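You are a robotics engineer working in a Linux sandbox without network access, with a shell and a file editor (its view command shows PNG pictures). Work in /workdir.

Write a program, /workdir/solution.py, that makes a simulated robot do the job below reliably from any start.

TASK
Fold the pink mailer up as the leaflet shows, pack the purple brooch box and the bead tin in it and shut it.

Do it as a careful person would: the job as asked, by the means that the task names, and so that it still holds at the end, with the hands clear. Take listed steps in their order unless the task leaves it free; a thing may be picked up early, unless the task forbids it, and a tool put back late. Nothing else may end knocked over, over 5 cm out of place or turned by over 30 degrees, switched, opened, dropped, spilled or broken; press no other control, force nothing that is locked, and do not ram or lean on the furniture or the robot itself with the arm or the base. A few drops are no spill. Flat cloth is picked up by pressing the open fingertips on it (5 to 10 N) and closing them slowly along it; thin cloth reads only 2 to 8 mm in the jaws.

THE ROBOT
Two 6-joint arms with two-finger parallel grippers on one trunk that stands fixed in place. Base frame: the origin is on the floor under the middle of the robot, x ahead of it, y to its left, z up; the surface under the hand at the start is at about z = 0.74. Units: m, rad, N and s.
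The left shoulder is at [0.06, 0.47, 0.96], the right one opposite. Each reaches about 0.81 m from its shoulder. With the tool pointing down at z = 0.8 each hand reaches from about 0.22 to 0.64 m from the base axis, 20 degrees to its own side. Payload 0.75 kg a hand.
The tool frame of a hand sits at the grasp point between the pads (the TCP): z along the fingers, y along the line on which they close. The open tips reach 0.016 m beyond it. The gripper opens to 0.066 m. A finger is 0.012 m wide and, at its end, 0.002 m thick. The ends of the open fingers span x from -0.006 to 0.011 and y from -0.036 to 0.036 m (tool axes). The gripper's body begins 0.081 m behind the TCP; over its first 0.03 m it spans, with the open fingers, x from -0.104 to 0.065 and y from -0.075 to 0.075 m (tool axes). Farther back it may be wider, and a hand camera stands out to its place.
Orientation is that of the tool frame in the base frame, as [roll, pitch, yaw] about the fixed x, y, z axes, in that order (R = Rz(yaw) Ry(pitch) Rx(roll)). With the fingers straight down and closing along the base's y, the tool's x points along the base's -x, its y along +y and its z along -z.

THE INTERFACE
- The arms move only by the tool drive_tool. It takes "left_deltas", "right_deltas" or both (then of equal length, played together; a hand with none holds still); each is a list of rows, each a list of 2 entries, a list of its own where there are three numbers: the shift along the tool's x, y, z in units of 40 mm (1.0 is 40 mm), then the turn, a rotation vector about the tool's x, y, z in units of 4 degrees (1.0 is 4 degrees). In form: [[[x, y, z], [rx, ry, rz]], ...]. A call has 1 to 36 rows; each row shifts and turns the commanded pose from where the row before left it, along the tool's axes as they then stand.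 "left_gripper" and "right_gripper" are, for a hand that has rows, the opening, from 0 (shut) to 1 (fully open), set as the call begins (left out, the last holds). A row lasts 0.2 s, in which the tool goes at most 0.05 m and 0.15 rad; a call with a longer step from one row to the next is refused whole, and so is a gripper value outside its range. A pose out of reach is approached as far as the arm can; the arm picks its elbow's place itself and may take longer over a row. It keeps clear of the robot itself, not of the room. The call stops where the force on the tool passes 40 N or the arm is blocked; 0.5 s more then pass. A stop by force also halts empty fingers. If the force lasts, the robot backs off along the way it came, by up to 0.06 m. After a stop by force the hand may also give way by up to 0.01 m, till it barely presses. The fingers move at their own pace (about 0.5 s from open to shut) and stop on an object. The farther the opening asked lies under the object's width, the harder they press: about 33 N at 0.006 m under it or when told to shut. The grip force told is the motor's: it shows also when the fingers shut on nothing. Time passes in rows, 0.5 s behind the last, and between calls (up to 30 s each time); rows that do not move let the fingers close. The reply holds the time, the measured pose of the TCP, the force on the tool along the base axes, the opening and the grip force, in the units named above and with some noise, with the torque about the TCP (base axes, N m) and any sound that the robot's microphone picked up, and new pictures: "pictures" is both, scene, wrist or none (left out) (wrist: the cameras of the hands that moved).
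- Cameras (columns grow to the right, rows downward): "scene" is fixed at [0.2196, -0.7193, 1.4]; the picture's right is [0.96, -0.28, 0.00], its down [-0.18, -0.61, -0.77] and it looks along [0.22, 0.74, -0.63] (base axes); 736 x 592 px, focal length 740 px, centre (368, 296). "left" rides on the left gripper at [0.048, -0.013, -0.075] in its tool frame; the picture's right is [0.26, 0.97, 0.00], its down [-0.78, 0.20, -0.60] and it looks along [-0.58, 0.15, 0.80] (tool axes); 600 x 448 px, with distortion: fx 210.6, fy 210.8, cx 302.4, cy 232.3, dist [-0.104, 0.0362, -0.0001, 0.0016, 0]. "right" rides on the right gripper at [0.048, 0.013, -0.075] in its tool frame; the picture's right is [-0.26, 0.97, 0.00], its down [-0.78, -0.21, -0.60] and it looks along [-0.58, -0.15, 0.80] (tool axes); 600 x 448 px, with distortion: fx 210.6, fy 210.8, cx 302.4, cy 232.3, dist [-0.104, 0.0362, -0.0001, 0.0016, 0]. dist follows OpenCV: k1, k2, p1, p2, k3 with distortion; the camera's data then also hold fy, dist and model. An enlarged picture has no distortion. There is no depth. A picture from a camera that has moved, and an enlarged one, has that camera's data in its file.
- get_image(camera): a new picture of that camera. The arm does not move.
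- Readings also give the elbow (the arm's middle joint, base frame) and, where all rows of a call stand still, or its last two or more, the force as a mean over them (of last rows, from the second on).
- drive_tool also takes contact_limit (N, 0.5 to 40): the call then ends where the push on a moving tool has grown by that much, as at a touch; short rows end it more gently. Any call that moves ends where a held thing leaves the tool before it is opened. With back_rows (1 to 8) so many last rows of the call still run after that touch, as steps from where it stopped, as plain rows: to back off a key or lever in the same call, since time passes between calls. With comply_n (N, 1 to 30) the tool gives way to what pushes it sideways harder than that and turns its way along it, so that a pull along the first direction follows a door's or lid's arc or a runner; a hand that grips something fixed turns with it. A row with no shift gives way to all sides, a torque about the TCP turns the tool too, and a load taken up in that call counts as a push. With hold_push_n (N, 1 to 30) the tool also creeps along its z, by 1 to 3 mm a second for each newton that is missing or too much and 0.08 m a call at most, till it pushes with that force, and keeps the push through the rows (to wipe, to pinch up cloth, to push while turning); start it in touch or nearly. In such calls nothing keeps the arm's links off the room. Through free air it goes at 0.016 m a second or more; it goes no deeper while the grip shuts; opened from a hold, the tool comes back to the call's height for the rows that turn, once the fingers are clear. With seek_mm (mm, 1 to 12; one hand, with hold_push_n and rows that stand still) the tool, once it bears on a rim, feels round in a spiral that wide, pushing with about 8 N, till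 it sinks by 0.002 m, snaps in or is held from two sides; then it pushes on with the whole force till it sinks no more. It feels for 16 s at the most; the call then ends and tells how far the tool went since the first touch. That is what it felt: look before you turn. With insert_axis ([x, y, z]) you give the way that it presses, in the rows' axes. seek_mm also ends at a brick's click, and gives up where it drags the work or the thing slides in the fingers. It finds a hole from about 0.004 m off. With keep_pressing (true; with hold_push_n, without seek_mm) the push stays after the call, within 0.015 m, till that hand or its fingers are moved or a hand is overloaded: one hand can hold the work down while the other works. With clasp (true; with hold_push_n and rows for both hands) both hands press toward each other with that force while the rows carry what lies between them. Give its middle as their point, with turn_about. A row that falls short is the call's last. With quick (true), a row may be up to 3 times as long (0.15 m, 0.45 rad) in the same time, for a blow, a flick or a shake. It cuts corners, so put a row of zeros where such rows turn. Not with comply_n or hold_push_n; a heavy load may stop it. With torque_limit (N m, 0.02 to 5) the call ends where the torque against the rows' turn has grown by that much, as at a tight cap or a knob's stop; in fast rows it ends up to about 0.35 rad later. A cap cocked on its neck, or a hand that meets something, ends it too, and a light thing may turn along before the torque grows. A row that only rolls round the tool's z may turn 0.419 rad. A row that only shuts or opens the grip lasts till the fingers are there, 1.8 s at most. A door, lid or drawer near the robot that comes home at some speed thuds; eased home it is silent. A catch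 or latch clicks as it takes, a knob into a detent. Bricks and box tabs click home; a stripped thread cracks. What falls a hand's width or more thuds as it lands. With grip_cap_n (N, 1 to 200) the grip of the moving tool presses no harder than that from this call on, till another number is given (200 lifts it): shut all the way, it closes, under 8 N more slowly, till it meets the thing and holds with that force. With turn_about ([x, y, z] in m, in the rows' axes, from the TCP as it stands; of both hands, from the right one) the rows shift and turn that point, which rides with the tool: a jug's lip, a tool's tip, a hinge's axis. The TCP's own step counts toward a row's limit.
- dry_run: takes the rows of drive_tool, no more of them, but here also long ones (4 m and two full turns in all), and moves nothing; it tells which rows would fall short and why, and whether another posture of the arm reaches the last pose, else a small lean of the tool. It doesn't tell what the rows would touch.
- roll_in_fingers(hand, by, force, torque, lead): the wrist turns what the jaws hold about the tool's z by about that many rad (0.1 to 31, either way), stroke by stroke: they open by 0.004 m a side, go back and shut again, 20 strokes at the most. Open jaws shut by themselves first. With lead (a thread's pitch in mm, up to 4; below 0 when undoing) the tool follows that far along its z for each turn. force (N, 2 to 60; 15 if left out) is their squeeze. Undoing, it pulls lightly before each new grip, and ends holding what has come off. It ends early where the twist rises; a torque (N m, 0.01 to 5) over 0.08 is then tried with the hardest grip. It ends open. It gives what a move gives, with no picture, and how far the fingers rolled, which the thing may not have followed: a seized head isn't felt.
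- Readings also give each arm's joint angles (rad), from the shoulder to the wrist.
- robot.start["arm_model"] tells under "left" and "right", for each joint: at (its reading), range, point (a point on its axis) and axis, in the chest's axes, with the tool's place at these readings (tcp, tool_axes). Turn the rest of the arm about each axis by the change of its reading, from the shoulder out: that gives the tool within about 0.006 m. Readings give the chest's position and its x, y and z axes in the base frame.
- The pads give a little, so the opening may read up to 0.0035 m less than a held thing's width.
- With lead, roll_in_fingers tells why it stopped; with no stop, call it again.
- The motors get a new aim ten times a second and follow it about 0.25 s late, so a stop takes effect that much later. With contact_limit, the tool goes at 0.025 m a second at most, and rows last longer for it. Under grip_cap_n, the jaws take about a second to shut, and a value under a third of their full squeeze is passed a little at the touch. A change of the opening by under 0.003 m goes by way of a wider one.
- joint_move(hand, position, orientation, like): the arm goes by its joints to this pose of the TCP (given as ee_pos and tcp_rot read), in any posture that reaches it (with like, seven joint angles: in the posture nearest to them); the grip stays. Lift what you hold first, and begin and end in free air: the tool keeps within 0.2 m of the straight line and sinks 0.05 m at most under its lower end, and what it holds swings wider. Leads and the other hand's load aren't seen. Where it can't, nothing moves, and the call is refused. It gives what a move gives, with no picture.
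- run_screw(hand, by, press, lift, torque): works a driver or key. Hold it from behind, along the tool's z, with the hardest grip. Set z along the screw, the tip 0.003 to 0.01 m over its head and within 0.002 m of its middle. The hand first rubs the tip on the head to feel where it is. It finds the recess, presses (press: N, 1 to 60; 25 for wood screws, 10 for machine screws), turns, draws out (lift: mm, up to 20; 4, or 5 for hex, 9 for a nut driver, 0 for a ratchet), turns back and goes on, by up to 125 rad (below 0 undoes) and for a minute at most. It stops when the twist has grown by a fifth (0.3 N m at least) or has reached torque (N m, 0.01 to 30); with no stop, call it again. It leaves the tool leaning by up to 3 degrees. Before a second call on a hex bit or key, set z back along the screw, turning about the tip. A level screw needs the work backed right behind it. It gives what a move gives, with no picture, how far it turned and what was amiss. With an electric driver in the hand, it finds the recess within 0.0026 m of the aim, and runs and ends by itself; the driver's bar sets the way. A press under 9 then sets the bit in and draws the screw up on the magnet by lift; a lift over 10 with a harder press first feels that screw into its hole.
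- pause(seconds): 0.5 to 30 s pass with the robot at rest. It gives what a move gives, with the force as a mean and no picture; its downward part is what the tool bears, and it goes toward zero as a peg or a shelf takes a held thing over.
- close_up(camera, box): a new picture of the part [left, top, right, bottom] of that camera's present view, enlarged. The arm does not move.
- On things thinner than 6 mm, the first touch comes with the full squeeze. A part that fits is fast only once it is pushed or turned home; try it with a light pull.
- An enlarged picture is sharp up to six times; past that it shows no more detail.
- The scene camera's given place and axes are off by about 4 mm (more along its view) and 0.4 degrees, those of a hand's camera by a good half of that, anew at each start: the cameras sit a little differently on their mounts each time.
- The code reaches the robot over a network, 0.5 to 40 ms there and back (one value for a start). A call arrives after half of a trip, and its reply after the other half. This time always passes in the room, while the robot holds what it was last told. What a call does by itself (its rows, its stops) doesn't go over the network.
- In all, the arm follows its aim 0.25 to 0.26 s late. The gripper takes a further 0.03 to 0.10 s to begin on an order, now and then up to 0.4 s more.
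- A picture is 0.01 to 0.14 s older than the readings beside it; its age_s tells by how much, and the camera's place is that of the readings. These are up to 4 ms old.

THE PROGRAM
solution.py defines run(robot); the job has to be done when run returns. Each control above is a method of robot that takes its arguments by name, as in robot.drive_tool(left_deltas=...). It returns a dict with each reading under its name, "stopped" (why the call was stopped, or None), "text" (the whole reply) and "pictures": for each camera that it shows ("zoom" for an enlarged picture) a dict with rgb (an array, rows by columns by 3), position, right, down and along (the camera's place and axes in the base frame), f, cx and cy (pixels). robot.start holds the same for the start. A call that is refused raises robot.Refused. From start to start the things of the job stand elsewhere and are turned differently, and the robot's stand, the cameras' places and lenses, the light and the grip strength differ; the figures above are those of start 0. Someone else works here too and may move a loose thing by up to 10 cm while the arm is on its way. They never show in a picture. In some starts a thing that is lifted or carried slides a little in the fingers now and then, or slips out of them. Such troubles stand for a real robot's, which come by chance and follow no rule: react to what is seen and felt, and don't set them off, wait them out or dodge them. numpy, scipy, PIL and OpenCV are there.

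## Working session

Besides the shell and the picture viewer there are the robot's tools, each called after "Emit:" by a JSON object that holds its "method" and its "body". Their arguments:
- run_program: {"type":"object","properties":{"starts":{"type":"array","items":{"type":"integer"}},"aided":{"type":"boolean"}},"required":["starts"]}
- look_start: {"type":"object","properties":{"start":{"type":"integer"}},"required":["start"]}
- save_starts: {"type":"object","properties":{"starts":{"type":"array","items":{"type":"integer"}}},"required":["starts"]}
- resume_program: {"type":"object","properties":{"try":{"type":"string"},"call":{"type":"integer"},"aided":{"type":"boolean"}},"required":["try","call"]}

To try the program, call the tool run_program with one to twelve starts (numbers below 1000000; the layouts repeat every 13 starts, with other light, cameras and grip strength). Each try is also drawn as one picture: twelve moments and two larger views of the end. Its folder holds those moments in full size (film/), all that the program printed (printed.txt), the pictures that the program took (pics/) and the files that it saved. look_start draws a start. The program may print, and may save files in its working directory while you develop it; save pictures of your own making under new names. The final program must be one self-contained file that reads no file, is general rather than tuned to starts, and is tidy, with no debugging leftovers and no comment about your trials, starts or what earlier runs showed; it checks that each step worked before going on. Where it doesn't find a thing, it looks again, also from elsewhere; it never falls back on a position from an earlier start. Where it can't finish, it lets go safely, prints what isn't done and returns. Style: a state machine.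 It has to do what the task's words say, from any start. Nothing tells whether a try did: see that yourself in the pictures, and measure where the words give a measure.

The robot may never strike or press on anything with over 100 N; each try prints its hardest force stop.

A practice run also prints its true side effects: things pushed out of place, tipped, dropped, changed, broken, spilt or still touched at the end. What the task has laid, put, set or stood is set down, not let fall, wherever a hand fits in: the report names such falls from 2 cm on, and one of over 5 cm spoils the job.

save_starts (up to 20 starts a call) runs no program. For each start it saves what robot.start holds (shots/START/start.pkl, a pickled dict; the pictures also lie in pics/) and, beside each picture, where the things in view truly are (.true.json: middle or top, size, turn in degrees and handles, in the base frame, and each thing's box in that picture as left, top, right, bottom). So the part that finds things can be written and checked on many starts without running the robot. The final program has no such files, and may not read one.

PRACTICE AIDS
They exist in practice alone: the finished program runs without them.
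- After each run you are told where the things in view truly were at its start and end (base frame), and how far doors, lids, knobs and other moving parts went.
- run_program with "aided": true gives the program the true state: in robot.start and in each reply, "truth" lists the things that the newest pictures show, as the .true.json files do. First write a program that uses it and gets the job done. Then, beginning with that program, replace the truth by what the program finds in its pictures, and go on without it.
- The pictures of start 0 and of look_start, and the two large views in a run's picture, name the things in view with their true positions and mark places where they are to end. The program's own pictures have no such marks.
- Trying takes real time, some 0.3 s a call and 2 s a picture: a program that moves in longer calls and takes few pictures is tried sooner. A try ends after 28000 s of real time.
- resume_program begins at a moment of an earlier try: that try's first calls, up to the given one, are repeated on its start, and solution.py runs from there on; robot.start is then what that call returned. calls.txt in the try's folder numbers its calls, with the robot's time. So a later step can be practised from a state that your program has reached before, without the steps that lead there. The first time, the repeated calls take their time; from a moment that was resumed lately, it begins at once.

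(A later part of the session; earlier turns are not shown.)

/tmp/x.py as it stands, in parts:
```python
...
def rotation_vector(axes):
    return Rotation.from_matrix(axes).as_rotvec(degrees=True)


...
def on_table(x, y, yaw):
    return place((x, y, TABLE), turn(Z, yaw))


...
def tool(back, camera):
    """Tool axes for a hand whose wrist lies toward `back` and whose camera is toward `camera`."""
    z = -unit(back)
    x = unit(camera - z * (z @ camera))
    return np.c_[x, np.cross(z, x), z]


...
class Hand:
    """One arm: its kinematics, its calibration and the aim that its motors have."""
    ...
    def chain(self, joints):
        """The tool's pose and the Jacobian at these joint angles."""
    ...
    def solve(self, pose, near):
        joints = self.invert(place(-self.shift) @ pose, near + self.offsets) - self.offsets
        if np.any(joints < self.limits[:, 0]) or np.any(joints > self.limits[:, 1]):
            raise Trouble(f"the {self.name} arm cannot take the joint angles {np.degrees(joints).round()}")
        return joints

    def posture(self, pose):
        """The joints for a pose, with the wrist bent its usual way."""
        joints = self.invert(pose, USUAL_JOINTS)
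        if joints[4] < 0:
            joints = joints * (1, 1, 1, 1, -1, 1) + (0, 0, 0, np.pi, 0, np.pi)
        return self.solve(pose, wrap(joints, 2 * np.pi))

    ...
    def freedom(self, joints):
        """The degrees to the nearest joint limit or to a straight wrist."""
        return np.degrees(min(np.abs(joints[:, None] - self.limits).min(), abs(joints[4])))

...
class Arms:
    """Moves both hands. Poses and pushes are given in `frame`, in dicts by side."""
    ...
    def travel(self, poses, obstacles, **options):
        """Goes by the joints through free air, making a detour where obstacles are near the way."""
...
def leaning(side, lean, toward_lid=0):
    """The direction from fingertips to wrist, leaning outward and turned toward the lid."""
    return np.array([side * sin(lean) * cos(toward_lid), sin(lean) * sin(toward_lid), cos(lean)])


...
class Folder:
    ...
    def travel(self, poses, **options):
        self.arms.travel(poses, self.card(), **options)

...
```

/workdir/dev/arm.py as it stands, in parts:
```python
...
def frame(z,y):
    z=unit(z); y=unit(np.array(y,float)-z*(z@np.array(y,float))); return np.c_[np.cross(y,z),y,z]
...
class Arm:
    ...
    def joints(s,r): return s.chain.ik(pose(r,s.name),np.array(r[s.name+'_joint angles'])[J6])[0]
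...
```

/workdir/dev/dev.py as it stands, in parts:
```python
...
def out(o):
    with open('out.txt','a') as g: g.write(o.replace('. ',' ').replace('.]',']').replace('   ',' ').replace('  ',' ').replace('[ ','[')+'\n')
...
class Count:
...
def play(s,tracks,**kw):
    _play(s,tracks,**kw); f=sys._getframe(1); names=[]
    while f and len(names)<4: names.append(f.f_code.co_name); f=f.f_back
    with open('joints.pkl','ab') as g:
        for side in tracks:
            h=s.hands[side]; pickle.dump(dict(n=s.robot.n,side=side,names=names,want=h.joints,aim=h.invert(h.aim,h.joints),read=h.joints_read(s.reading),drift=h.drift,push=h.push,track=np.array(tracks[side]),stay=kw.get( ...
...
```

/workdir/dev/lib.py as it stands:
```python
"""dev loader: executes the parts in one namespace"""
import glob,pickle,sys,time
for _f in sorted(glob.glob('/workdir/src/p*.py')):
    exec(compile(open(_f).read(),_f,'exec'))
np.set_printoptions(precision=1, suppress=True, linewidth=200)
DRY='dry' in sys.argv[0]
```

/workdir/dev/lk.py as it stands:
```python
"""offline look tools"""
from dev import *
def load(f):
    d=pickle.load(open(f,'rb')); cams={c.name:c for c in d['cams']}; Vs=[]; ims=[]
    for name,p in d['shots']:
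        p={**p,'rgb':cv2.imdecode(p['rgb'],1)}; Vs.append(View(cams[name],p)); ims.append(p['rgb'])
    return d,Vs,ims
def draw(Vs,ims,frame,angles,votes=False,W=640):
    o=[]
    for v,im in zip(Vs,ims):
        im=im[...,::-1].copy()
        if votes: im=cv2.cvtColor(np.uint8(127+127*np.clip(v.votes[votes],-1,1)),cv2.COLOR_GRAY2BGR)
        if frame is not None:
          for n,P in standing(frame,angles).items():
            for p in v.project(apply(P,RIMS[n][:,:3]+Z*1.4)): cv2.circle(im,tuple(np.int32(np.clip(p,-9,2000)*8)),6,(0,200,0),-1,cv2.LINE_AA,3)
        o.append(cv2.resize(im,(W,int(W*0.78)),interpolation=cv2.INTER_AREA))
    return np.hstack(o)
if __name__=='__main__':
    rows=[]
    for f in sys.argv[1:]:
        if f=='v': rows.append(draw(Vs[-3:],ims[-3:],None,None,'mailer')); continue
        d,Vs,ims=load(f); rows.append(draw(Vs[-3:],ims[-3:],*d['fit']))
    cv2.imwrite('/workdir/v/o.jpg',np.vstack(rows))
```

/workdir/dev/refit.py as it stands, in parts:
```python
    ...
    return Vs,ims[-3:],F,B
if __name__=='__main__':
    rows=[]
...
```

Emit:
{"method": "run_program", "body": {"starts": [0,4,6,9], "aided": true}}

```text
start 0: the program ran to its end; ended at 294 s after 157 calls; force stops 0; side effects: none; picture: runs/058_start0/film.png
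truly, at the start (base frame, m): pink mailer middle [0.333, 0.057, 0.741], turned -123.0 degrees; purple brooch box middle [0.285, 0.367, 0.749], turned 43.0 degrees; pink mailer inside top [0.337, 0.055, 0.743], turned -123.0 degrees; bead tin middle [0.316, -0.266, 0.748], turned -38.0 degrees; pink mailer right back ear middle [0.343, -0.095, 0.741], turned to 0.0 degrees (shut 90.0, open 0.0); pink mailer left inner wall middle [0.44, 0.222, 0.741], turned to 0.0 degrees (shut 90.0, open 0.0); pink mailer left wall top middle [0.422, 0.194, 0.741], turned to 0.0 degrees (shut 90.0, open 0.0); pink mailer right outer wall middle [0.263, -0.051, 0.741], turned to 0.0 degrees (shut 90.0, open 0.0); pink mailer right wall top middle [0.245, -0.079, 0.741], turned to 0.0 degrees (shut 90.0, open 0.0); pink mailer left outer wall middle [0.404, 0.166, 0.741], turned to 0.0 degrees (shut 90.0, open 0.0); pink mailer right lid wing middle [0.428, -0.135, 0.741], turned to 0.0 degrees (shut 90.0, open 0.0); pink mailer back wall middle [0.411, 0.007, 0.741], turned to -0.0 degrees (shut 90.0, open 0.0); pink mailer right inner wall middle [0.227, -0.107, 0.741], turned to 0.0 degrees (shut 90.0, open 0.0); pink mailer left front ear middle [0.324, 0.209, 0.741], turned to -0.0 degrees (shut 90.0, open 0.0); pink mailer lid middle [0.487, -0.042, 0.741], turned to -0.0 degrees (shut 90.0, open 0.0); pink mailer right front ear middle [0.191, 0.004, 0.741], turned to -0.0 degrees (shut 90.0, open 0.0)
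truly, at the end (base frame, m): pink mailer middle [0.293, 0.01, 0.742], turned -92.0 degrees; purple brooch box middle [0.208, 0.305, 0.749], turned 40.0 degrees; pink mailer inside top [0.297, 0.01, 0.743], turned -92.0 degrees; bead tin middle [0.402, -0.398, 0.748], turned -1.0 degrees; pink mailer right front ear middle [0.197, -0.109, 0.742], turned to 0.0 degrees (shut 90.0, open 0.0); pink mailer right wall top middle [0.286, -0.153, 0.742], turned to -0.0 degrees (shut 90.0, open 0.0); pink mailer right inner wall middle [0.285, -0.186, 0.742], turned to -0.0 degrees (shut 90.0, open 0.0); pink mailer right outer wall middle [0.288, -0.119, 0.742], turned to 0.0 degrees (shut 90.0, open 0.0); pink mailer front wall middle [0.201, 0.014, 0.742], turned to 0.0 degrees (shut 90.0, open 0.0); pink mailer left front ear middle [0.207, 0.136, 0.742], turned to 0.0 degrees (shut 90.0, open 0.0); pink mailer right back ear middle [0.379, -0.116, 0.742], turned to 0.1 degrees (shut 90.0, open 0.0); pink mailer left wall top middle [0.3, 0.173, 0.742], turned to -0.0 degrees (shut 90.0, open 0.0); pink mailer left outer wall middle [0.298, 0.139, 0.742], turned to 0.0 degrees (shut 90.0, open 0.0); pink mailer left inner wall middle [0.301, 0.206, 0.742], turned to -0.0 degrees (shut 90.0, open 0.0); pink mailer back wall middle [0.385, 0.006, 0.742], turned to -0.0 degrees (shut 90.0, open 0.0); pink mailer left back ear middle [0.389, 0.128, 0.742], turned to 0.0 degrees (shut 90.0, open 0.0)
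truly, parts that move: pink mailer right back ear turns from 90 (shut) to 0 (open) degrees: 0 at the start, 0 to 0.1 on the way, 0.1 at the end; pink mailer left inner wall turns from 90 (shut) to 0 (open) degrees: 0 at the start, 0 to 0 on the way, -0 at the end; pink mailer left wall top turns from 90 (shut) to 0 (open) degrees: 0 at the start, 0 to 0 on the way, -0 at the end; pink mailer right outer wall turns from 90 (shut) to 0 (open) degrees: 0 at the start, 0 to 0 on the way, 0 at the end; pink mailer right wall top turns from 90 (shut) to 0 (open) degrees: 0 at the start, 0 to 0 on the way, -0 at the end; pink mailer left outer wall turns from 90 (shut) to 0 (open) degrees: 0 at the start, 0 to 0 on the way, 0 at the end; pink mailer right lid wing turns from 90 (shut) to 0 (open) degrees: 0 at the start, 0 to 0 on the way, 0 at the end; pink mailer back wall turns from 90 (shut) to 0 (open) degrees: -0 at the start, -0 to -0 on the way, -0 at the end
Trying to move the things clear of the blank: the brooch box is not square between the jaws.
Trying to move the things clear of the blank: stopped in row 9 (right hand): the held thing left the tool; the commanded pose is now the measured one.
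Trying to move the things clear of the blank: the brooch box is not square between the jaws.
Trying to move the things clear of the blank: the brooch box is not square between the jaws.
Trying to move the things clear of the blank: the brooch box is not square between the jaws.
Trying to move the things clear of the blank: the brooch box is not square between the jaws.
GIVE UP I could not move the things clear of the blank

start 4: the program ran to its end; ended at 131 s after 78 calls; force stops 0; side effects: none; picture: runs/058_start4/film.png
truly, at the start (base frame, m): pink mailer middle [0.295, 0.099, 0.741], turned -100.0 degrees; purple brooch box middle [0.475, 0.299, 0.749], turned -45.0 degrees; pink mailer inside top [0.299, 0.098, 0.743], turned -100.0 degrees; bead tin middle [0.43, -0.227, 0.748], turned 126.0 degrees; pink mailer right back ear middle [0.364, -0.037, 0.741], turned to 0.0 degrees (shut 90.0, open 0.0); pink mailer right outer wall middle [0.274, -0.028, 0.741], turned to 0.0 degrees (shut 90.0, open 0.0); pink mailer right wall top middle [0.268, -0.062, 0.741], turned to 0.0 degrees (shut 90.0, open 0.0); pink mailer left back ear middle [0.405, 0.204, 0.741], turned to 0.0 degrees (shut 90.0, open 0.0); pink mailer right inner wall middle [0.262, -0.094, 0.741], turned to 0.0 degrees (shut 90.0, open 0.0); pink mailer right lid wing middle [0.458, -0.04, 0.741], turned to 0.0 degrees (shut 90.0, open 0.0); pink mailer left inner wall middle [0.328, 0.292, 0.741], turned to 0.0 degrees (shut 90.0, open 0.0); pink mailer left lid wing middle [0.495, 0.176, 0.741], turned to 0.0 degrees (shut 90.0, open 0.0); pink mailer left wall top middle [0.323, 0.259, 0.741], turned to 0.0 degrees (shut 90.0, open 0.0); pink mailer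 back wall middle [0.386, 0.083, 0.741], turned to -0.0 degrees (shut 90.0, open 0.0); pink mailer left outer wall middle [0.317, 0.226, 0.741], turned to 0.0 degrees (shut 90.0, open 0.0); pink mailer lid middle [0.475, 0.068, 0.741], turned to -0.0 degrees (shut 90.0, open 0.0)
truly, at the end (base frame, m): pink mailer middle [0.296, 0.023, 0.742], turned -94.0 degrees; purple brooch box middle [0.405, 0.436, 0.749], turned 0.0 degrees; pink mailer inside top [0.3, 0.022, 0.743], turned -94.0 degrees; bead tin middle [0.399, -0.392, 0.748], turned 0.0 degrees; pink mailer left front ear middle [0.215, 0.152, 0.742], turned to 0.0 degrees (shut 90.0, open 0.0); pink mailer right front ear middle [0.197, -0.092, 0.742], turned to 0.0 degrees (shut 90.0, open 0.0); pink mailer right wall top middle [0.284, -0.14, 0.742], turned to 0.0 degrees (shut 90.0, open 0.0); pink mailer right outer wall middle [0.287, -0.106, 0.742], turned to 0.0 degrees (shut 90.0, open 0.0); pink mailer right inner wall middle [0.282, -0.173, 0.742], turned to 0.0 degrees (shut 90.0, open 0.0); pink mailer left outer wall middle [0.306, 0.151, 0.742], turned to -0.0 degrees (shut 90.0, open 0.0); pink mailer front wall middle [0.205, 0.03, 0.742], turned to 0.0 degrees (shut 90.0, open 0.0); pink mailer left wall top middle [0.309, 0.185, 0.742], turned to 0.0 degrees (shut 90.0, open 0.0); pink mailer left inner wall middle [0.311, 0.218, 0.742], turned to 0.0 degrees (shut 90.0, open 0.0); pink mailer right back ear middle [0.378, -0.106, 0.742], turned to 0.0 degrees (shut 90.0, open 0.0); pink mailer left back ear middle [0.396, 0.138, 0.742], turned to 0.0 degrees (shut 90.0, open 0.0); pink mailer back wall middle [0.388, 0.016, 0.742], turned to -0.0 degrees (shut 90.0, open 0.0)
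truly, parts that move: pink mailer right back ear turns from 90 (shut) to 0 (open) degrees: 0 at the start, 0 to 0 on the way, 0 at the end; pink mailer right outer wall turns from 90 (shut) to 0 (open) degrees: 0 at the start, 0 to 0 on the way, 0 at the end; pink mailer right wall top turns from 90 (shut) to 0 (open) degrees: 0 at the start, 0 to 0 on the way, 0 at the end; pink mailer left back ear turns from 90 (shut) to 0 (open) degrees: 0 at the start, 0 to 0 on the way, 0 at the end; pink mailer right inner wall turns from 90 (shut) to 0 (open) degrees: 0 at the start, 0 to 0 on the way, 0 at the end; pink mailer right lid wing turns from 90 (shut) to 0 (open) degrees: 0 at the start, 0 to 0 on the way, 0 at the end; pink mailer left inner wall turns from 90 (shut) to 0 (open) degrees: 0 at the start, 0 to 0 on the way, 0 at the end; pink mailer left lid wing turns from 90 (shut) to 0 (open) degrees: 0 at the start, 0 to 0 on the way, -0 at the end

start 6: the program ran to its end; ended at 229 s after 129 calls; force stops 0; side effects: none; picture: runs/058_start6/film.png
truly, at the start (base frame, m): pink mailer middle [0.29, 0.059, 0.741], turned -68.0 degrees; purple brooch box middle [0.451, 0.473, 0.749], turned -35.0 degrees; pink mailer inside top [0.294, 0.06, 0.743], turned -68.0 degrees; bead tin middle [0.528, -0.284, 0.748], turned -44.0 degrees; pink mailer left back ear middle [0.329, 0.206, 0.741], turned to 0.0 degrees (shut 90.0, open 0.0); pink mailer left lid wing middle [0.42, 0.228, 0.741], turned to 0.0 degrees (shut 90.0, open 0.0); pink mailer right front ear middle [0.251, -0.088, 0.741], turned to -0.0 degrees (shut 90.0, open 0.0); pink mailer right outer wall middle [0.338, -0.061, 0.741], turned to 0.0 degrees (shut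 90.0, open 0.0); pink mailer left outer wall middle [0.242, 0.179, 0.741], turned to 0.0 degrees (shut 90.0, open 0.0); pink mailer left wall top middle [0.23, 0.21, 0.741], turned to 0.0 degrees (shut 90.0, open 0.0); pink mailer right wall top middle [0.35, -0.093, 0.741], turned to 0.0 degrees (shut 90.0, open 0.0); pink mailer left inner wall middle [0.217, 0.241, 0.741], turned to 0.0 degrees (shut 90.0, open 0.0); pink mailer right inner wall middle [0.362, -0.124, 0.741], turned to 0.0 degrees (shut 90.0, open 0.0); pink mailer back wall middle [0.376, 0.093, 0.741], turned to -0.0 degrees (shut 90.0, open 0.0); pink mailer front wall middle [0.205, 0.025, 0.741], turned to 0.0 degrees (shut 90.0, open 0.0); pink mailer lid middle [0.459, 0.126, 0.741], turned to -0.0 degrees (shut 90.0, open 0.0)
truly, at the end (base frame, m): pink mailer middle [0.29, 0.059, 0.741], turned -68.0 degrees; purple brooch box middle [0.451, 0.473, 0.749], turned -35.0 degrees; pink mailer inside top [0.294, 0.06, 0.743], turned -68.0 degrees; bead tin middle [0.391, -0.391, 0.748], turned 180.0 degrees; pink mailer left front ear middle [0.16, 0.139, 0.741], turned to -0.0 degrees (shut 90.0, open 0.0); pink mailer left wall top middle [0.23, 0.21, 0.741], turned to 0.0 degrees (shut 90.0, open 0.0); pink mailer left outer wall middle [0.242, 0.179, 0.741], turned to 0.0 degrees (shut 90.0, open 0.0); pink mailer left inner wall middle [0.217, 0.241, 0.741], turned to 0.0 degrees (shut 90.0, open 0.0); pink mailer right front ear middle [0.251, -0.088, 0.741], turned to -0.0 degrees (shut 90.0, open 0.0); pink mailer front wall middle [0.205, 0.025, 0.741], turned to 0.0 degrees (shut 90.0, open 0.0); pink mailer left back ear middle [0.329, 0.206, 0.741], turned to 0.0 degrees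 (shut 90.0, open 0.0); pink mailer right wall top middle [0.35, -0.093, 0.741], turned to 0.0 degrees (shut 90.0, open 0.0); pink mailer right outer wall middle [0.338, -0.061, 0.741], turned to 0.0 degrees (shut 90.0, open 0.0); pink mailer right inner wall middle [0.362, -0.124, 0.741], turned to 0.0 degrees (shut 90.0, open 0.0); pink mailer back wall middle [0.376, 0.093, 0.741], turned to -0.0 degrees (shut 90.0, open 0.0); pink mailer right back ear middle [0.419, -0.021, 0.741], turned to 0.0 degrees (shut 90.0, open 0.0)
truly, parts that move: pink mailer left back ear turns from 90 (shut) to 0 (open) degrees: 0 at the start, 0 to 0 on the way, 0 at the end; pink mailer left lid wing turns from 90 (shut) to 0 (open) degrees: 0 at the start, 0 to 0 on the way, 0 at the end; pink mailer right front ear turns from 90 (shut) to 0 (open) degrees: -0 at the start, -0 to -0 on the way, -0 at the end; pink mailer right outer wall turns from 90 (shut) to 0 (open) degrees: 0 at the start, 0 to 0 on the way, 0 at the end; pink mailer left outer wall turns from 90 (shut) to 0 (open) degrees: 0 at the start, 0 to 0 on the way, 0 at the end; pink mailer left wall top turns from 90 (shut) to 0 (open) degrees: 0 at the start, 0 to 0 on the way, 0 at the end; pink mailer right wall top turns from 90 (shut) to 0 (open) degrees: 0 at the start, 0 to 0 on the way, 0 at the end; pink mailer left inner wall turns from 90 (shut) to 0 (open) degrees: 0 at the start, 0 to 0 on the way, 0 at the end
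Trying to slide the mailer into reach: the right arm cannot take the joint angles [45. 70. 30. 11. 77. 19.].
Trying to slide the mailer into reach: the right arm cannot take the joint angles [45. 70. 30. 11. 77. 19.].
Trying to slide the mailer into reach: the right arm cannot take the joint angles [45. 70. 30. 11. 77. 19.].
Trying to slide the mailer into reach: the right arm cannot take the joint angles [45. 70. 30. 11. 77. 19.].
Trying to slide the mailer into reach: the right arm cannot take the joint angles [46. 70. 29. 10. 78. 20.].
GIVE UP I could not slide the mailer into reach

start 9: the program ran to its end; ended at 110 s after 65 calls; force stops 0; side effects: none; picture: runs/058_start9/film.png
truly, at the start (base frame, m): pink mailer middle [0.282, 0.103, 0.741], turned -107.0 degrees; purple brooch box middle [0.467, 0.385, 0.749], turned 41.0 degrees; pink mailer inside top [0.286, 0.102, 0.743], turned -107.0 degrees; bead tin middle [0.43, -0.248, 0.748], turned -142.0 degrees; pink mailer left wall top middle [0.33, 0.258, 0.741], turned to 0.0 degrees (shut 90.0, open 0.0); pink mailer left inner wall middle [0.34, 0.29, 0.741], turned to 0.0 degrees (shut 90.0, open 0.0); pink mailer left outer wall middle [0.32, 0.226, 0.741], turned to 0.0 degrees (shut 90.0, open 0.0); pink mailer left back ear middle [0.405, 0.192, 0.741], turned to 0.0 degrees (shut 90.0, open 0.0); pink mailer left front ear middle [0.232, 0.247, 0.741], turned to -0.0 degrees (shut 90.0, open 0.0); pink mailer left lid wing middle [0.49, 0.152, 0.741], turned to 0.0 degrees (shut 90.0, open 0.0); pink mailer back wall middle [0.37, 0.075, 0.741], turned to -0.0 degrees (shut 90.0, open 0.0); pink mailer right back ear middle [0.332, -0.041, 0.741], turned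 to 0.0 degrees (shut 90.0, open 0.0); pink mailer right outer wall middle [0.243, -0.02, 0.741], turned to 0.0 degrees (shut 90.0, open 0.0); pink mailer right wall top middle [0.233, -0.053, 0.741], turned to 0.0 degrees (shut 90.0, open 0.0); pink mailer right inner wall middle [0.223, -0.085, 0.741], turned to 0.0 degrees (shut 90.0, open 0.0); pink mailer lid middle [0.456, 0.048, 0.741], turned to -0.0 degrees (shut 90.0, open 0.0)
truly, at the end (base frame, m): pink mailer middle [0.293, 0.013, 0.742], turned -93.0 degrees; purple brooch box middle [0.467, 0.385, 0.749], turned 41.0 degrees; pink mailer inside top [0.297, 0.013, 0.743], turned -93.0 degrees; bead tin middle [0.396, -0.391, 0.748], turned -179.0 degrees; pink mailer left front ear middle [0.209, 0.14, 0.742], turned to 0.0 degrees (shut 90.0, open 0.0); pink mailer right front ear middle [0.196, -0.104, 0.742], turned to 0.0 degrees (shut 90.0, open 0.0); pink mailer right wall top middle [0.285, -0.15, 0.742], turned to 0.0 degrees (shut 90.0, open 0.0); pink mailer right outer wall middle [0.286, -0.116, 0.742], turned to -0.0 degrees (shut 90.0, open 0.0); pink mailer left outer wall middle [0.3, 0.142, 0.742], turned to -0.0 degrees (shut 90.0, open 0.0); pink mailer right inner wall middle [0.283, -0.183, 0.742], turned to 0.0 degrees (shut 90.0, open 0.0); pink mailer left wall top middle [0.302, 0.176, 0.742], turned to 0.0 degrees (shut 90.0, open 0.0); pink mailer front wall middle [0.202, 0.018, 0.742], turned to 0.0 degrees (shut 90.0, open 0.0); pink mailer left inner wall middle [0.304, 0.209, 0.742], turned to 0.0 degrees (shut 90.0, open 0.0); pink mailer right back ear middle [0.377, -0.114, 0.742], turned to 0.0 degrees (shut 90.0, open 0.0); pink mailer left back ear middle [0.39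, 0.13, 0.742], turned to 0.0 degrees (shut 90.0, open 0.0); pink mailer back wall middle [0.385, 0.008, 0.742], turned to -0.0 degrees (shut 90.0, open 0.0)
truly, parts that move: pink mailer left wall top turns from 90 (shut) to 0 (open) degrees: 0 at the start, 0 to 0 on the way, 0 at the end; pink mailer left inner wall turns from 90 (shut) to 0 (open) degrees: 0 at the start, 0 to 0 on the way, 0 at the end; pink mailer left outer wall turns from 90 (shut) to 0 (open) degrees: 0 at the start, 0 to 0 on the way, -0 at the end; pink mailer left back ear turns from 90 (shut) to 0 (open) degrees: 0 at the start, 0 to 0 on the way, 0 at the end; pink mailer left front ear turns from 90 (shut) to 0 (open) degrees: -0 at the start, -0 to -0 on the way, 0 at the end; pink mailer left lid wing turns from 90 (shut) to 0 (open) degrees: 0 at the start, 0 to 0 on the way, 0 at the end; pink mailer back wall turns from 90 (shut) to 0 (open) degrees: -0 at the start, -0 to -0 on the way, -0 at the end; pink mailer right back ear turns from 90 (shut) to 0 (open) degrees: 0 at the start, 0 to 0 on the way, 0 at the end
```

```bash
cd /workdir; cat runs/058_start0/out.txt | cut -c1-200 | head -40; for s in 4 9; do grep -A6 SLIDE runs/058_start$s/out.txt; done; head -3 runs/058_start{6,9}/out.txt
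```

```text
[0 0s] SURVEY
 [31 50s] survey minshare 0.87 D[-2.8 1 0.3] [-0.5 -0.1 -0.4 2.3 2.1 3.6][3.3 4.2 -2 ] [-0.5 0 -0.2 2.9 -2.6 -1.3][-9.9 -1.6 -0.4]
 [35 56s] look [330 58 -123] q93 err[0.3 0.3 0 ]
[35 56s] CLEAR brooch box
 [37 66s] hover brooch box 0.86 [283 368 132] err[2.4 0.2 -1.3]
!! Trying to move the things clear of the blank: the brooch box is not square between the jaws.
 [49 85s] look [330 58 -123] q93 err[0.4 0.3 0 ]
[49 85s] CLEAR bead tin
 [51 94s] hover bead tin 0.91 [314 -266 52] err[-0.8 -0.9 -0.3]
[55] STOPPED stopped in row 9 (right hand): the held thing left the tool; the commanded pose is now the
!! Trying to move the things clear of the blank: stopped in row 9 (right hand): the held thing left the tool; the commanded pose is now the measured one.
 [65 114s] look [330 58 -123] q93 err[0.3 0.3 0 ]
[65 114s] CLEAR bead tin
 [67 123s] hover bead tin 0.92 [365 -327 74] err[-1.1 -0.2 0.7]
 [78 139s] look [330 58 -123] q94 err[0.2 0.3 0 ]
[78 139s] SLIDE 298
 [84 155s] held dM[-1 1 0] liw=-0 |l [-122 128 -1] e[-12.9 2.4 1 ] w0 |r [112 135 -1] e[2.9 9.4 1 ] w0
 [87 160s] slid dM[-11 -7 -3] liw=-0 |l [-110 127 -2] e[-1.3 1.3 0.9] w0 |r [102 117 -1] e[-7.3 -9.1 1 ] w0
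 [95 169s] look [290 10 -92] q84 err[-0.4 0.6 0.3]
[95 169s] CLEAR brooch box
 [97 178s] hover brooch box 0.70 [205 306 130] err[1 0.6 -0.3]
 [98]>> left hand out of reach, approached as far as the arm can: row 4 (row 4: the arm would meet the robot's body; short by 0.011 m and 0.0 rad)
!! Trying to move the things clear of the blank: the brooch box is not square between the jaws.
 [109 196s] look [290 11 -92] q84 err[-0 0.5 0.4]
[109 196s] CLEAR brooch box
 [111 206s] hover brooch box 0.73 [204 306 130] err[0 0.6 -0.3]
!! Trying to move the things clear of the blank: the brooch box is not square between the jaws.
 [123 225s] look [290 11 -92] q85 err[-0 0.5 0.3] liw=5(-0!)
[123 225s] CLEAR brooch box
 [125 234s] hover brooch box 0.74 [204 306 130] err[0 0.6 -0.3]
!! Trying to move the things clear of the blank: the brooch box is not square between the jaws.
 [137 253s] look [290 11 -92] q81/81/81 err[-0 0.4 0.4] liw=6(-0!)
[137 253s] CLEAR brooch box
 [139 266s] hover brooch box 0.73 [205 306 130] err[1 0.6 -0.3]
!! Trying to move the things clear of the blank: the brooch box is not square between the jaws.
 [151 285s] look [290 11 -92] q85 err[-0.1 0.5 0.3] lwt=-5(-0!) liw=6(-0!)
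[151 285s] CLEAR brooch box
!! GIVE UP I could not move the things clear of the blank
[61 104s] SLIDE 298
 [67 118s] held dM[0 0 0] |l [-135 135 -1] e[-25.6 9.1 0.7] w0 |r [116 137 -1] e[6.8 11.4 0.6] w0
 [70 122s] slid dM[-25 -1 -5] |l [-120 137 -0] e[-10.7 10.7 1.4] w0 |r [104 124 -0] e[-5.2 -2 1.3] w0
 [78 131s] look [291 23 -94] q89 err[-0.4 0.6 0.6]
[78 131s] BACK_WALL
halted
[48 82s] SLIDE 298
 [54 97s] held dM[1 0 0] |l [-107 127 -0] e[2.2 0.8 0.8] w0 |r [116 136 0] e[7.1 10 1.3] w0
 [57 101s] slid dM[-15 -1 -5] |l [-112 132 -0] e[-3.2 6.4 0.9] w0 |r [105 122 -0] e[-4.1 -3.6 1.3] w0
 [65 109s] look [295 15 -93] q83 err[0.7 -1.1 -0.3]
[65 109s] BACK_WALL
halted
==> runs/058_start6/out.txt <==
[0 0s] SURVEY
 [31 51s] survey minshare 0.89 D[2.1 -0.1 -0.3] [0.8 0.1 0 -3.4 -0.7 -2.8][-2 -3.4 0.1] [0.7 0.2 -0.6 -1.2 -0.6 3 ][-0.8 -1.2 -1.5]
 [35 57s] look [292 58 -68] q95 err[-0.6 0.2 0 ]

==> runs/058_start9/out.txt <==
[0 0s] SURVEY
 [31 50s] survey minshare 0.78 D[2.2 1.5 -0.5] [0.7 0.2 -0.3 -1.6 -1.5 2.3][-5 0.8 -0.2] [-0.1 0 0.2 -0.3 0.6 -1.9][3.1 1.5 0.1]
 [35 56s] look [284 105 -108] q93 err[0 0 -0]
```

```bash
cd /workdir && cat > dev/d3.py <<'E'
from lib import *
def recs(f):
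    g=open(f,'rb'); o=[]
    while True:
        try: o.append(pickle.load(g))
        except EOFError: return o
if __name__=='__main__':
  np.set_printoptions(precision=2)
  import matplotlib; matplotlib.use('Agg'); import matplotlib.pyplot as plt
  fs=sys.argv[1:]; fig,ax=plt.subplots(len(fs)*2,6,figsize=(18,1.6*len(fs)*2))
  for i,f in enumerate(fs):
    for k,side in enumerate(SIDES):
        R=[r for r in recs(f+'/joints.pkl') if r['side']==side and (r['names'][0]=='travel' or r['names'][1]=='rise') and not r['push'].any()]
        e=np.degrees([r['aim']-r['read'] for r in R]); d=np.array([r['drift'] for r in R]); load=np.array([np.sin(r['want'][1]+.2) for r in R]); st=np.array([r['stay'] for r in R])
        for j in range(6):
            ax[2*i+k,j].scatter(load,e[:,j],c=d[:,j],cmap='coolwarm',vmin=-1,vmax=1,s=20+10*st); ax[2*i+k,j].grid()
  plt.tight_layout(pad=.3); plt.savefig('/workdir/v/o.png',dpi=85)
E
python dev/d3.py runs/058_start{0,4,6,9}
```

```text
Traceback (most recent call last):
  File "/workdir/dev/d3.py", line 9, in <module>
    import matplotlib; matplotlib.use('Agg'); import matplotlib.pyplot as plt
    ^^^^^^^^^^^^^^^^^
ModuleNotFoundError: No module named 'matplotlib'
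```

```bash
cd /workdir && cat > dev/d3.py <<'E'
from lib import *
def recs(f):
    g=open(f,'rb'); o=[]
    while True:
        try: o.append(pickle.load(g))
        except EOFError: return o
def free(f,side): return [r for r in recs(f+'/joints.pkl') if r['side']==side and (r['names'][0]=='travel' or r['names'][1]=='rise') and not r['push'].any()]
if __name__=='__main__':
  np.set_printoptions(precision=2)
  for f in sys.argv[1:]:
    for side in SIDES:
        R=free(f,side); e=np.degrees([r['aim']-r['read'] for r in R]); d=np.array([r['drift'] for r in R]); load=np.array([np.sin(r['want'][1]+.2) for r in R]); o=f'{f[-2:]} {side:2d} n{len(R)}'
        for j in range(6):
            k=np.abs(d[:,j])>.99; X=np.c_[1+0*load,d[:,j]]
            if j==1: X=np.c_[X,load,load*d[:,j]]
            c=np.linalg.lstsq(X[k],e[k,j],rcond=None)[0]; o+=f' | {c} {np.std(e[k,j]-X[k]@c):.2f}'
        print(o.replace('  ',' ').replace('0.','.'))
E
python dev/d3.py runs/058_start{0,4,6,9}; sed -n '/^6[2-9] /p' runs/058_start4/log.txt
```

```text
t0 -1 n25 | [-.  .06] .15 | [ 1.45 -1.22 -3.87 3.73] 2.32 | [ 2.26 -.52] 3.67 | [.25 .72] 1.52 | [-3.77 .35] 5.93 | [ .13 -1.24] 2.35
t0 1 n23 | [-.16 .08] .24 | [-.02 .43 -.39 .25] .19 | [-.04 .23] .25 | [ .22 -.22] .68 | [-.17 .23] .31 | [-.34 .11] .72
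t4 -1 n17 | [-.14 -.05] .29 | [-.  .37 -.39 .64] .21 | [-.1  .19] .21 | [ .67 -.19] .52 | [-.04 .16] .25 | [-.44 .45] .47
t4 1 n17 | [.02 .13] .17 | [ .21 .49 -.96 .43] .14 | [.1 .22] .23 | [-.19 -.08] .51 | [-.14 .26] .23 | [.18 .26] .40
t6 -1 n21 | [-.2  .13] .27 | [ .06 .55 -.12 -.15] .16 | [-.17 .24] .21 | [.45 .01] .32 | [-.16 .2 ] .22 | [-.41 .41] .28
t6 1 n23 | [-.02 .02] .22 | [ 1.01 1.14 -2.63 -1.11] .60 | [ .95 -.56] 1.78 | [ .03 -.04] .53 | [-.76 -.37] .93 | [-.23 .17] .49
t9 -1 n14 | [-.09 -. ] .14 | [-.24 .33 -.34 .68] .15 | [.03 .3 ] .23 | [ .32 -.11] .49 | [.11 .1 ] .28 | [-.31 .37] .53
t9 1 n16 | [-.  .02] .16 | [ .39 .62 -1.2  .25] .12 | [-.14 .31] .28 | [-.23 .01] .56 | [-.06 .23] .23 | [.06 .4 ] .47
62 112s l p[453 207 87] F[-9 4 0] q[30 30 94 12 51 18] w0.0 | r p[409 -60 86] F[-9 -9 1] q[48 40 76 6 56 54] w0.0
63 113s l p[453 207 24] F[0 0 3] q[30 38 94 14 43 15] w0.0 | r p[409 -60 86] F[-8 -9 1] q[48 40 76 6 56 54] w0.0
64 114s l p[452 208 17] F[-2 1 6] q[30 38 95 14 42 15] w0.0 | r p[409 -60 86] F[-8 -9 1] q[48 40 76 6 56 54] w0.0
65 115s l p[452 208 17] F[-2 1 6] q[30 38 95 14 42 15] w0.0 | r p[408 -61 24] F[-1 -2 4] q[48 46 78 7 48 53] w0.0
66 116s l p[452 208 17] F[-2 0 5] q[30 38 95 14 42 15] w0.0 | r p[407 -62 16] F[ 4 2 12] q[48 47 78 7 47 53] w0.0
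67 118s l p[452 206 16] F[-9 16 15] q[31 38 95 12 42 20] w0.0 | r p[412 -42 15] F[ -8 -15 9] q[49 50 71 6 51 57] w0.0
```

```bash
cd /workdir && sed -n '/^8[5-9] /p;/^10[5-7] /p;/^12[3-5] /p' runs/057_start0/log.txt;  sed -n '/^8[7-9] /p' runs/057_start4/log.txt; cat > dev/d4.py <<'E'
from d3 import *
np.set_printoptions(precision=2)
f,side=sys.argv[1],int(sys.argv[2])
for r in recs(f+'/joints.pkl'):
    if r['side']==side and int(sys.argv[3])<=r['n']<=int(sys.argv[4]):
        t=np.degrees(r['track']); print(r['n'],r['names'][1][:6],r['stay'],np.degrees(r['want']).round().astype(int),np.degrees(r['aim']-r['read']),'last',(t[-1]-t[-2]).round(1) if len(t)>1 else r['drift'].round())
E
python dev/d4.py runs/058_start4 1 0 70
```

```text
85 175s l p[406 210 17] F[-6 5 12] q[ 34 35 101 9 44 74] w0.2 | r p[ 288 -165 95] F[-4 -6 2] q[ 51 17 115 5 45 135] w0.1
86 176s l p[406 210 17] F[-5 4 12] q[ 34 35 101 9 44 74] w0.2 | r p[ 288 -165 27] F[2 1 4] q[ 51 26 116 7 34 133] w0.1
87 177s l p[406 210 17] F[-6 4 10] q[ 34 35 101 9 44 74] w0.2 | r p[ 287 -167 17] F[1 0 5] q[ 51 28 116 7 33 132] w0.1
88 178s l p[406 210 17] F[-5 4 12] q[ 34 35 101 9 44 74] w0.2 | r p[ 287 -166 17] F[-4 -5 10] q[ 51 28 116 8 33 131] w0.1
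89 182s l p[297 191 18] F[ 6 -6 -5] q[ 47 25 121 11 30 101] w0.2 | r p[ 302 -204 18] F[ 4 4 -6] q[ 44 26 119 11 35 104] w0.1
105 219s l p[386 207 17] F[-2 0 14] q[ 36 33 105 10 41 78] w0.0 | r p[ 289 -176 18] F[0 0 4] q[ 50 27 117 8 33 126] w0.1
106 220s l p[386 207 17] F[-1 1 14] q[ 36 33 105 10 41 78] w0.0 | r p[ 289 -176 17] F[0 2 4] q[ 50 27 118 8 33 126] w0.1
107 224s l p[296 190 17] F[ 8 -6 -6] q[ 47 26 121 11 30 101] w0.0 | r p[ 302 -204 20] F[ 3 3 -8] q[ 44 26 119 11 35 104] w0.1
123 260s l p[373 204 17] F[-2 3 13] q[ 37 32 108 10 39 82] w0.0 | r p[ 291 -182 18] F[0 1 2] q[ 48 27 118 10 33 121] w0.1
124 261s l p[373 204 17] F[-2 3 13] q[ 37 32 108 10 39 82] w0.0 | r p[ 291 -182 17] F[0 2 6] q[ 48 27 118 10 33 121] w0.1
125 264s l p[296 190 17] F[ 7 -6 -5] q[ 47 26 121 11 30 102] w0.0 | r p[ 302 -204 20] F[ 1 2 -6] q[ 44 26 119 11 35 103] w0.1
87 170s l p[321 260 19] F[-2 2 11] q[ 34 22 127 16 28 89] w0.0 | r p[ 273 -124 19] F[1 1 5] q[ 56 30 112 10 34 124] w0.0
88 171s l p[321 260 19] F[-1 1 12] q[ 34 22 127 16 28 89] w0.0 | r p[ 273 -124 19] F[ 1 1 13] q[ 56 30 112 10 34 124] w0.0
89 174s l p[305 186 20] F[-3 6 7] q[ 46 26 120 13 29 109] w0.0 | r p[ 305 -197 20] F[ 6 6 -7] q[ 44 25 120 14 31 103] w0.0
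1 travel 2 [  67    2  115  -15   40 -100] [ 0.24 -0.57  0.2   0.12 -0.12 -0.28] last [ 0.4 -1.3  2.5 -0.6 -2.2 -5.8]
5 travel 2 [ 36  17 121  75  36 154] [-0.07  0.44  0.51 -0.39 -0.69  0.55] last [-0.6  0.3  0.1  1.7 -0.1  4.8]
9 travel 2 [  35   23  113   66   28 -114] [-0.15  0.28  0.08 -0.32 -0.71  0.28] last [-0.   0.1 -0.2 -0.2 -0.2 -6.7]
12 travel 2 [ 34  33  83  28  61 -67] [-0.06  0.25  0.03 -0.7  -0.34  0.51] last [-0.2  1.7 -5.  -6.4  5.4  7.8]
15 travel 2 [38 41 66 21 72 30] [ 0.29  0.25 -0.09 -0.49  0.14  0.49] last [ 0.3  0.6 -1.3 -0.5  0.9  7.5]
18 travel 2 [ 41  15 131 105  28 -52] [ 0.27 -0.71  0.59  0.09 -0.44 -0.36] last [ 0.3 -2.1  5.4  7.  -3.7 -6.8]
21 travel 2 [ 57  18 100  -4  50  60] [ 0.29  0.51 -0.35 -0.08  0.16  0.18] last [ 1.3  0.3 -2.6 -9.1  1.8  9.3]
24 travel 2 [ 57  10 118  -4  33 -32] [-0.05 -0.55  0.33  0.24 -0.28 -0.01] last [-0.  -0.6  1.2  0.  -1.2 -6.6]
27 travel 2 [ 48 -13 128  -1  49 -87] [ 0.09 -0.41  0.12 -0.39  0.58  0.68] last [-1.2 -3.2  1.5  0.4  2.3 -7.8]
32 travel 1 [ 82   3 108 -30  53 -71] [-0.06  0.67 -0.5   0.46  0.17 -0.2 ] last [ 5.   2.3 -2.9 -4.1  0.6  2.3]
45 travel 1 [ 82   3 108 -30  53 -71] [-0.14  0.45 -0.13  0.62  0.03 -0.37] last [ 1.  1. -1. -1.  1.  1.]
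49 travel 1 [ 40  24  94 -13  63 -80] [ 0.04  0.51 -0.16 -0.38  0.16  0.33] last [-4.7  2.3 -1.6  1.9  1.1 -1. ]
51 pick 1 [ 40  36  98 -16  48 -75] [-0.12  0.52  0.39 -0.63  0.14  0.75] last [-0.   1.5  0.  -0.3 -1.5  0.5]
52 pick 4 [ 40  36  98 -16  48 -75] [-0.12  0.49  0.43 -0.66  0.05  0.66] last [-1.  1.  1. -1. -1.  1.]
53 shift 0 [ 40  35  98 -15  49 -76] [-0.1  -1.17  0.28 -0.48  0.12  0.55] last [ 0.  -0.9 -0.   0.2  0.9 -0.3]
54 park 0 [ 11  29 109   2  53   9] [-0.41 -1.34  0.78 -0.91 -0.11  0.68] last [-1.5 -0.2  0.6  0.9  0.1  4.5]
55 set_do 1 [ 11  31 109   2  51   9] [-0.39  0.99  0.24 -1.13 -0.39  0.44] last [ 0.   0.5 -0.   0.  -0.5 -0. ]
56 set_do 3 [ 11  31 109   2  51   9] [-0.4  -1.12 -0.05 -1.17  0.06  0.66] last [-1. -0.  0.  1.  0.  0.]
57 rise 0 [ 11  22 108   2  61  10] [-0.4  -0.91 -0.55 -1.2   0.4   0.92] last [-0.  -2.7 -0.7 -0.1  3.4  0.2]
58 travel 1 [ 82   3 108 -30  53 -71] [ 0.05 -0.76  0.17  0.41 -0.29 -0.39] last [ 2.9 -0.8  0.  -1.3 -0.3 -3.2]
62 travel 0 [48 40 76  6 56 55] [ 0.06  0.37  0.07 -0.26 -0.12  0.45] last [-1.3  1.4 -1.2  1.4  0.1  4.8]
65 land 0 [48 46 78  7 48 53] [ 0.08  0.51  0.41 -0.2  -0.39  0.25] last [ 0.   1.7  0.1  0.2 -1.8 -0.3]
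66 land 1 [48 47 78  7 47 53] [ 0.04  0.83  0.53 -0.16 -0.38  0.01] last [ 0.   0.5 -0.   0.1 -0.4 -0.1]
67 slide_ 1 [50 50 71  6 50 56] [ 1.82  0.67  0.27  0.28 -1.07 -0.11] last [ 0.4  0.6 -1.1 -0.1  0.5  0.5]
70 slide_ 1 [41 44 83 10 46 35] [-0.06 -1.36  0.69 -0.17 -0.46 -0.1 ] last [-0.8 -0.4  0.8  0.3 -0.2 -1.8]
```

```bash
cd /workdir && cat > dev/d5.py <<'E'
from d3 import *
from scipy.optimize import least_squares
np.set_printoptions(precision=2)
for f in sys.argv[1:]:
  st=pickle.load(open(f'/workdir/shots/{f.split("start")[-1]}/start.pkl','rb'))
  for side in SIDES:
    h=Hand(side,st); R=[r for r in free(f,side) if r['n']<(50 if f.endswith('0') else 66 if f.endswith('6') else 99)]
    d=np.array([r['drift'] for r in R]); load=np.array([np.sin(r['want'][1]+.2) for r in R])[:,None]
    E=np.degrees([r['aim']-r['read'] for r in R]); G=[]
    for r in R:
        P,J=h.chain(r['aim']); a=P[:3,3]-h.aim[:3,3]
        T=np.eye(6); T[:3,3:]=np.cross(np.eye(3),a).T; T[:,3:]*=np.pi/180; G.append(np.degrees(np.linalg.solve(J,T)))
    G=np.array(G)
    for use in 0,1:
        def res(x): return np.r_[(E+use*G@x[:6]-x[6:12]-x[12:18]*d-load*np.eye(6)[1]*(x[18]+x[19]*d)).ravel(),x[:3]*.02,x[3:]*.1]
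        s=least_squares(res,np.zeros(20)); x=s.x
        print(f[-2:],side,len(R),'rms',res(x)[:E.size].reshape(-1,6).std(0),*((x[:6],'sag',x[6:12],'fr',x[12:18],x[18:]) if use else ()))
    print('   start',st[h.name+'_tcp_rot'],rotation_vector(np.diag([-1.,1,-1])@h.aim[:3,:3].T))
E
python dev/d5.py runs/058_start{0,4,6,9} | sed 's/0\././g;s/  */ /g'
```

```text
t0 -1 12 rms [.11 .13 .19 .35 .25 .36]
t0 -1 12 rms [.09 .1 .13 .16 .2 .18] [ 1.12 -.81 4.78 -.41 -.71 .1 ] sag [ .05 -.25 -.45 .25 -.04 .01] fr [.03 .44 .3 .04 .18 .12] [-.63 .35]
 start [3.136, -.014, 3.138] [-.32 -.8 .21]
t0 1 11 rms [.15 .11 .27 .5 .25 .51]
t0 1 11 rms [.12 .08 .12 .24 .14 .29] [ .81 .64 12.65 1.28 -1.11 .13] sag [-.04 -1. -.44 -.15 .1 .03] fr [.1 .36 .33 .14 . .16] [-.85 .55]
 start [-3.127, -.009, -3.138] [ .84 -.51 -.21]
t4 -1 17 rms [.29 .21 .21 .57 .25 .5 ]
t4 -1 17 rms [.17 .14 .18 .22 .21 .19] [ .51 -.24 8.36 -.25 -1.13 .06] sag [ .05 -.58 -.36 -.18 -.01 .17] fr [.06 .36 .25 .11 .14 .14] [-.87 .62]
 start [3.138, -.012, 3.136] [-.21 -.69 .32]
t4 1 17 rms [.17 .14 .23 .51 .23 .43]
t4 1 17 rms [.13 .16 .18 .15 .13 .18] [ .59 .55 11.72 1.13 -.82 .04] sag [ .02 -.76 -.28 -.11 -.02 .13] fr [.16 .5 .3 .1 .24 .14] [-.83 .37]
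 start [-3.128, -.009, -3.138] [ .78 -.51 -.21]
t6 -1 14 rms [.28 .12 .19 .33 .18 .34]
t6 -1 14 rms [.23 .1 .18 .23 .19 .18] [ .27 -.87 .83 .15 -.43 .03] sag [-.1 .37 -.35 -.12 -.21 -.04] fr [.22 .53 .29 .15 .25 .41] [-.63 -.2 ]
 start [3.133, -.009, 3.14] [-.49 -.52 .09]
t6 1 16 rms [.17 .5 1.56 .46 .82 .43]
t6 1 16 rms [.19 .3 .58 .27 .34 .25] [ .84 .92 1.38 1.18 -.86 .02] sag [ .07 -.35 -.76 .01 -.08 .03] fr [.05 .55 .5 .24 .19 .06] [-.98 .26]
 start [-3.126, -.009, -3.136] [ .89 -.51 -.32]
t9 -1 14 rms [.14 .15 .23 .49 .28 .53]
t9 -1 14 rms [.15 .14 .2 .29 .23 .35] [ 1.15 -.66 5.49 -.45 -.95 -.06] sag [-.03 -.67 -.28 -.08 .01 -.09] fr [.05 .32 .38 .1 .15 .21] [-.51 .65]
 start [3.131, -.012, 3.138] [-.61 -.69 .21]
t9 1 16 rms [.16 .12 .28 .56 .23 .47]
t9 1 16 rms [.12 .09 .24 .15 .19 .18] [-.53 -1.26 1.41 1.14 -.75 .06] sag [-.02 -.67 -.29 -.03 -.05 -.07] fr [.09 .63 .37 .17 .17 .26] [-.95 .15]
 start [-3.128, -.007, -3.137] [ .78 -.4 -.27]
```

```bash
cd /workdir && sed -n '/^\(3[89]\|4[01]\|98\|99\|100\|101\|112\|113\|114\) /p' runs/058_start0/log.txt | cut -d'|' -f1; sed -n '/^5[2-9] /p' runs/058_start0/log.txt | cut -d'|' -f2; cat > dev/d2.py <<'E'
from lk import *
o=[]
for n in sys.argv[1:]:
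    d,Vs,ims=load(n); o+=[cv2.resize(im[...,::-1],(600,448)) for im in ims[:1]]
cv2.imwrite('/workdir/v/o.jpg',np.hstack(o))
E
python dev/d2.py runs/058_start0/hover0{37,97}.pkl runs/058_start0/look109.pkl
```

```text
38 69s l p[291 374 21] F[2 0 5] q[ 16 16 140 16 30 38] w66.0 
39 70s l p[290 374 20] F[1 0 3] q[ 16 16 140 16 30 38] w0.1 
40 72s l p[290 374 20] F[1 0 3] q[ 16 16 140 16 30 38] w0.1 
41 73s l p[300 379 66] F[ 0 -2 -8] q[ 15 8 138 12 40 41] w0.1 
98 180s l p[215 314 80] F[ 0 -1 6] q[ 37 -2 146 14 38 61] w66.0 
99 182s l p[215 314 79] F[ 3 -2 2] q[ 37 -2 147 15 37 61] w0.0 
100 182s l p[215 314 79] F[ 3 -2 2] q[ 37 -2 147 15 37 61] w0.0 
101 184s l p[223 317 125] F[-1 -1 -8] q[ 35 -10 143 12 49 62] w0.0 
112 208s l p[214 313 83] F[ 2 -2 4] q[ 37 -3 147 14 38 61] w65.3 
113 210s l p[214 314 82] F[ 3 -2 1] q[ 37 -3 147 14 38 61] w0.2 
114 211s l p[214 314 82] F[ 3 -1 1] q[ 37 -3 147 14 38 61] w0.2 
 r p[ 323 -277 21] F[2 1 4] q[ 30 25 121 15 42 55] w65.8
 r p[ 322 -276 21] F[0 1 5] q[ 30 25 121 15 42 55] w44.9
 r p[ 324 -277 38] F[ 3 1 -7] q[ 30 23 121 14 44 56] w44.9
 r p[ 400 -372 33] F[ 8 2 -3] q[ 15 30 109 3 55 17] w0.3
 r p[ 399 -372 32] F[ 7 2 -3] q[ 15 30 109 3 55 17] w0.3
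 r p[ 399 -372 33] F[ 7 2 -2] q[ 15 30 109 3 55 17] w0.3
 r p[ 399 -373 33] F[ 6 2 -3] q[ 15 30 109 3 55 17] w0.3
 r p[ 399 -373 33] F[ 6 2 -6] q[ 15 30 109 3 55 17] w0.3
```

View /workdir/v/o.jpg

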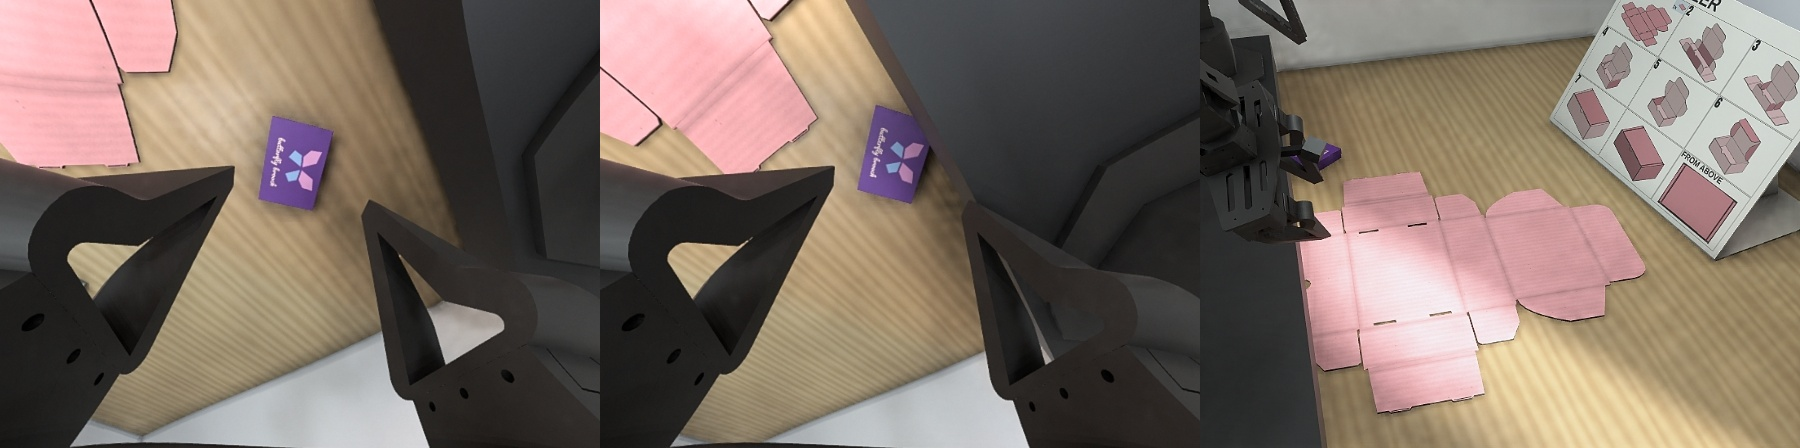

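```bash
cd /workdir && cat > solution.py <<'E'
import sys
sys.path.insert(0,'/workdir/dev')
from dev import *
def run(robot):
    a=Arms(Count(robot,0)); a.frame=on_table(350,0,-90); rng=np.random.default_rng(1)
    pickle.dump({k:v for k,v in robot.start.items() if k!='pictures'},open('start.pkl','wb'))
    for h in a.hands.values():
        r=a.robot.joint_move(hand=h.name,position=(h.aim[:3,3]/1000).tolist(),orientation=Rotation.from_matrix(h.aim[:3,:3]).as_euler('xyz').tolist(),like=list(robot.start[h.name+'_joint angles']))
        out(r['text'][:300])
    a.reading=r
    def jog(d,stay): a.play({s:[a.hands[s].joints+d*k/2 for k in(1,2)] for s in SIDES},stay=stay)
    def rest(): a.play({s:[a.hands[s].joints] for s in SIDES},stay=4)
    for i in range(26):
        while True:
            P={s:at((s*rng.uniform(130,330),rng.uniform(-60,150),rng.uniform(70,130)),tool(leaning(s,rng.uniform(0,55),rng.uniform(-40,20)),[V,-V,Z,s*U][rng.integers(4)])) for s in SIDES}
            try:
                if min(a.hands[s].freedom(a.hands[s].posture(a.frame@P[s])) for s in SIDES)>15: break
            except Trouble: pass
        a.travel(P,np.array([[900.,0,0]]))
        if i%2: rest()
        d=np.radians(2)*rng.choice([-1,1],6); jog(d,0)
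        if i%2: rest()
        jog(-d,0); 
E
```

```text
(no output)
```

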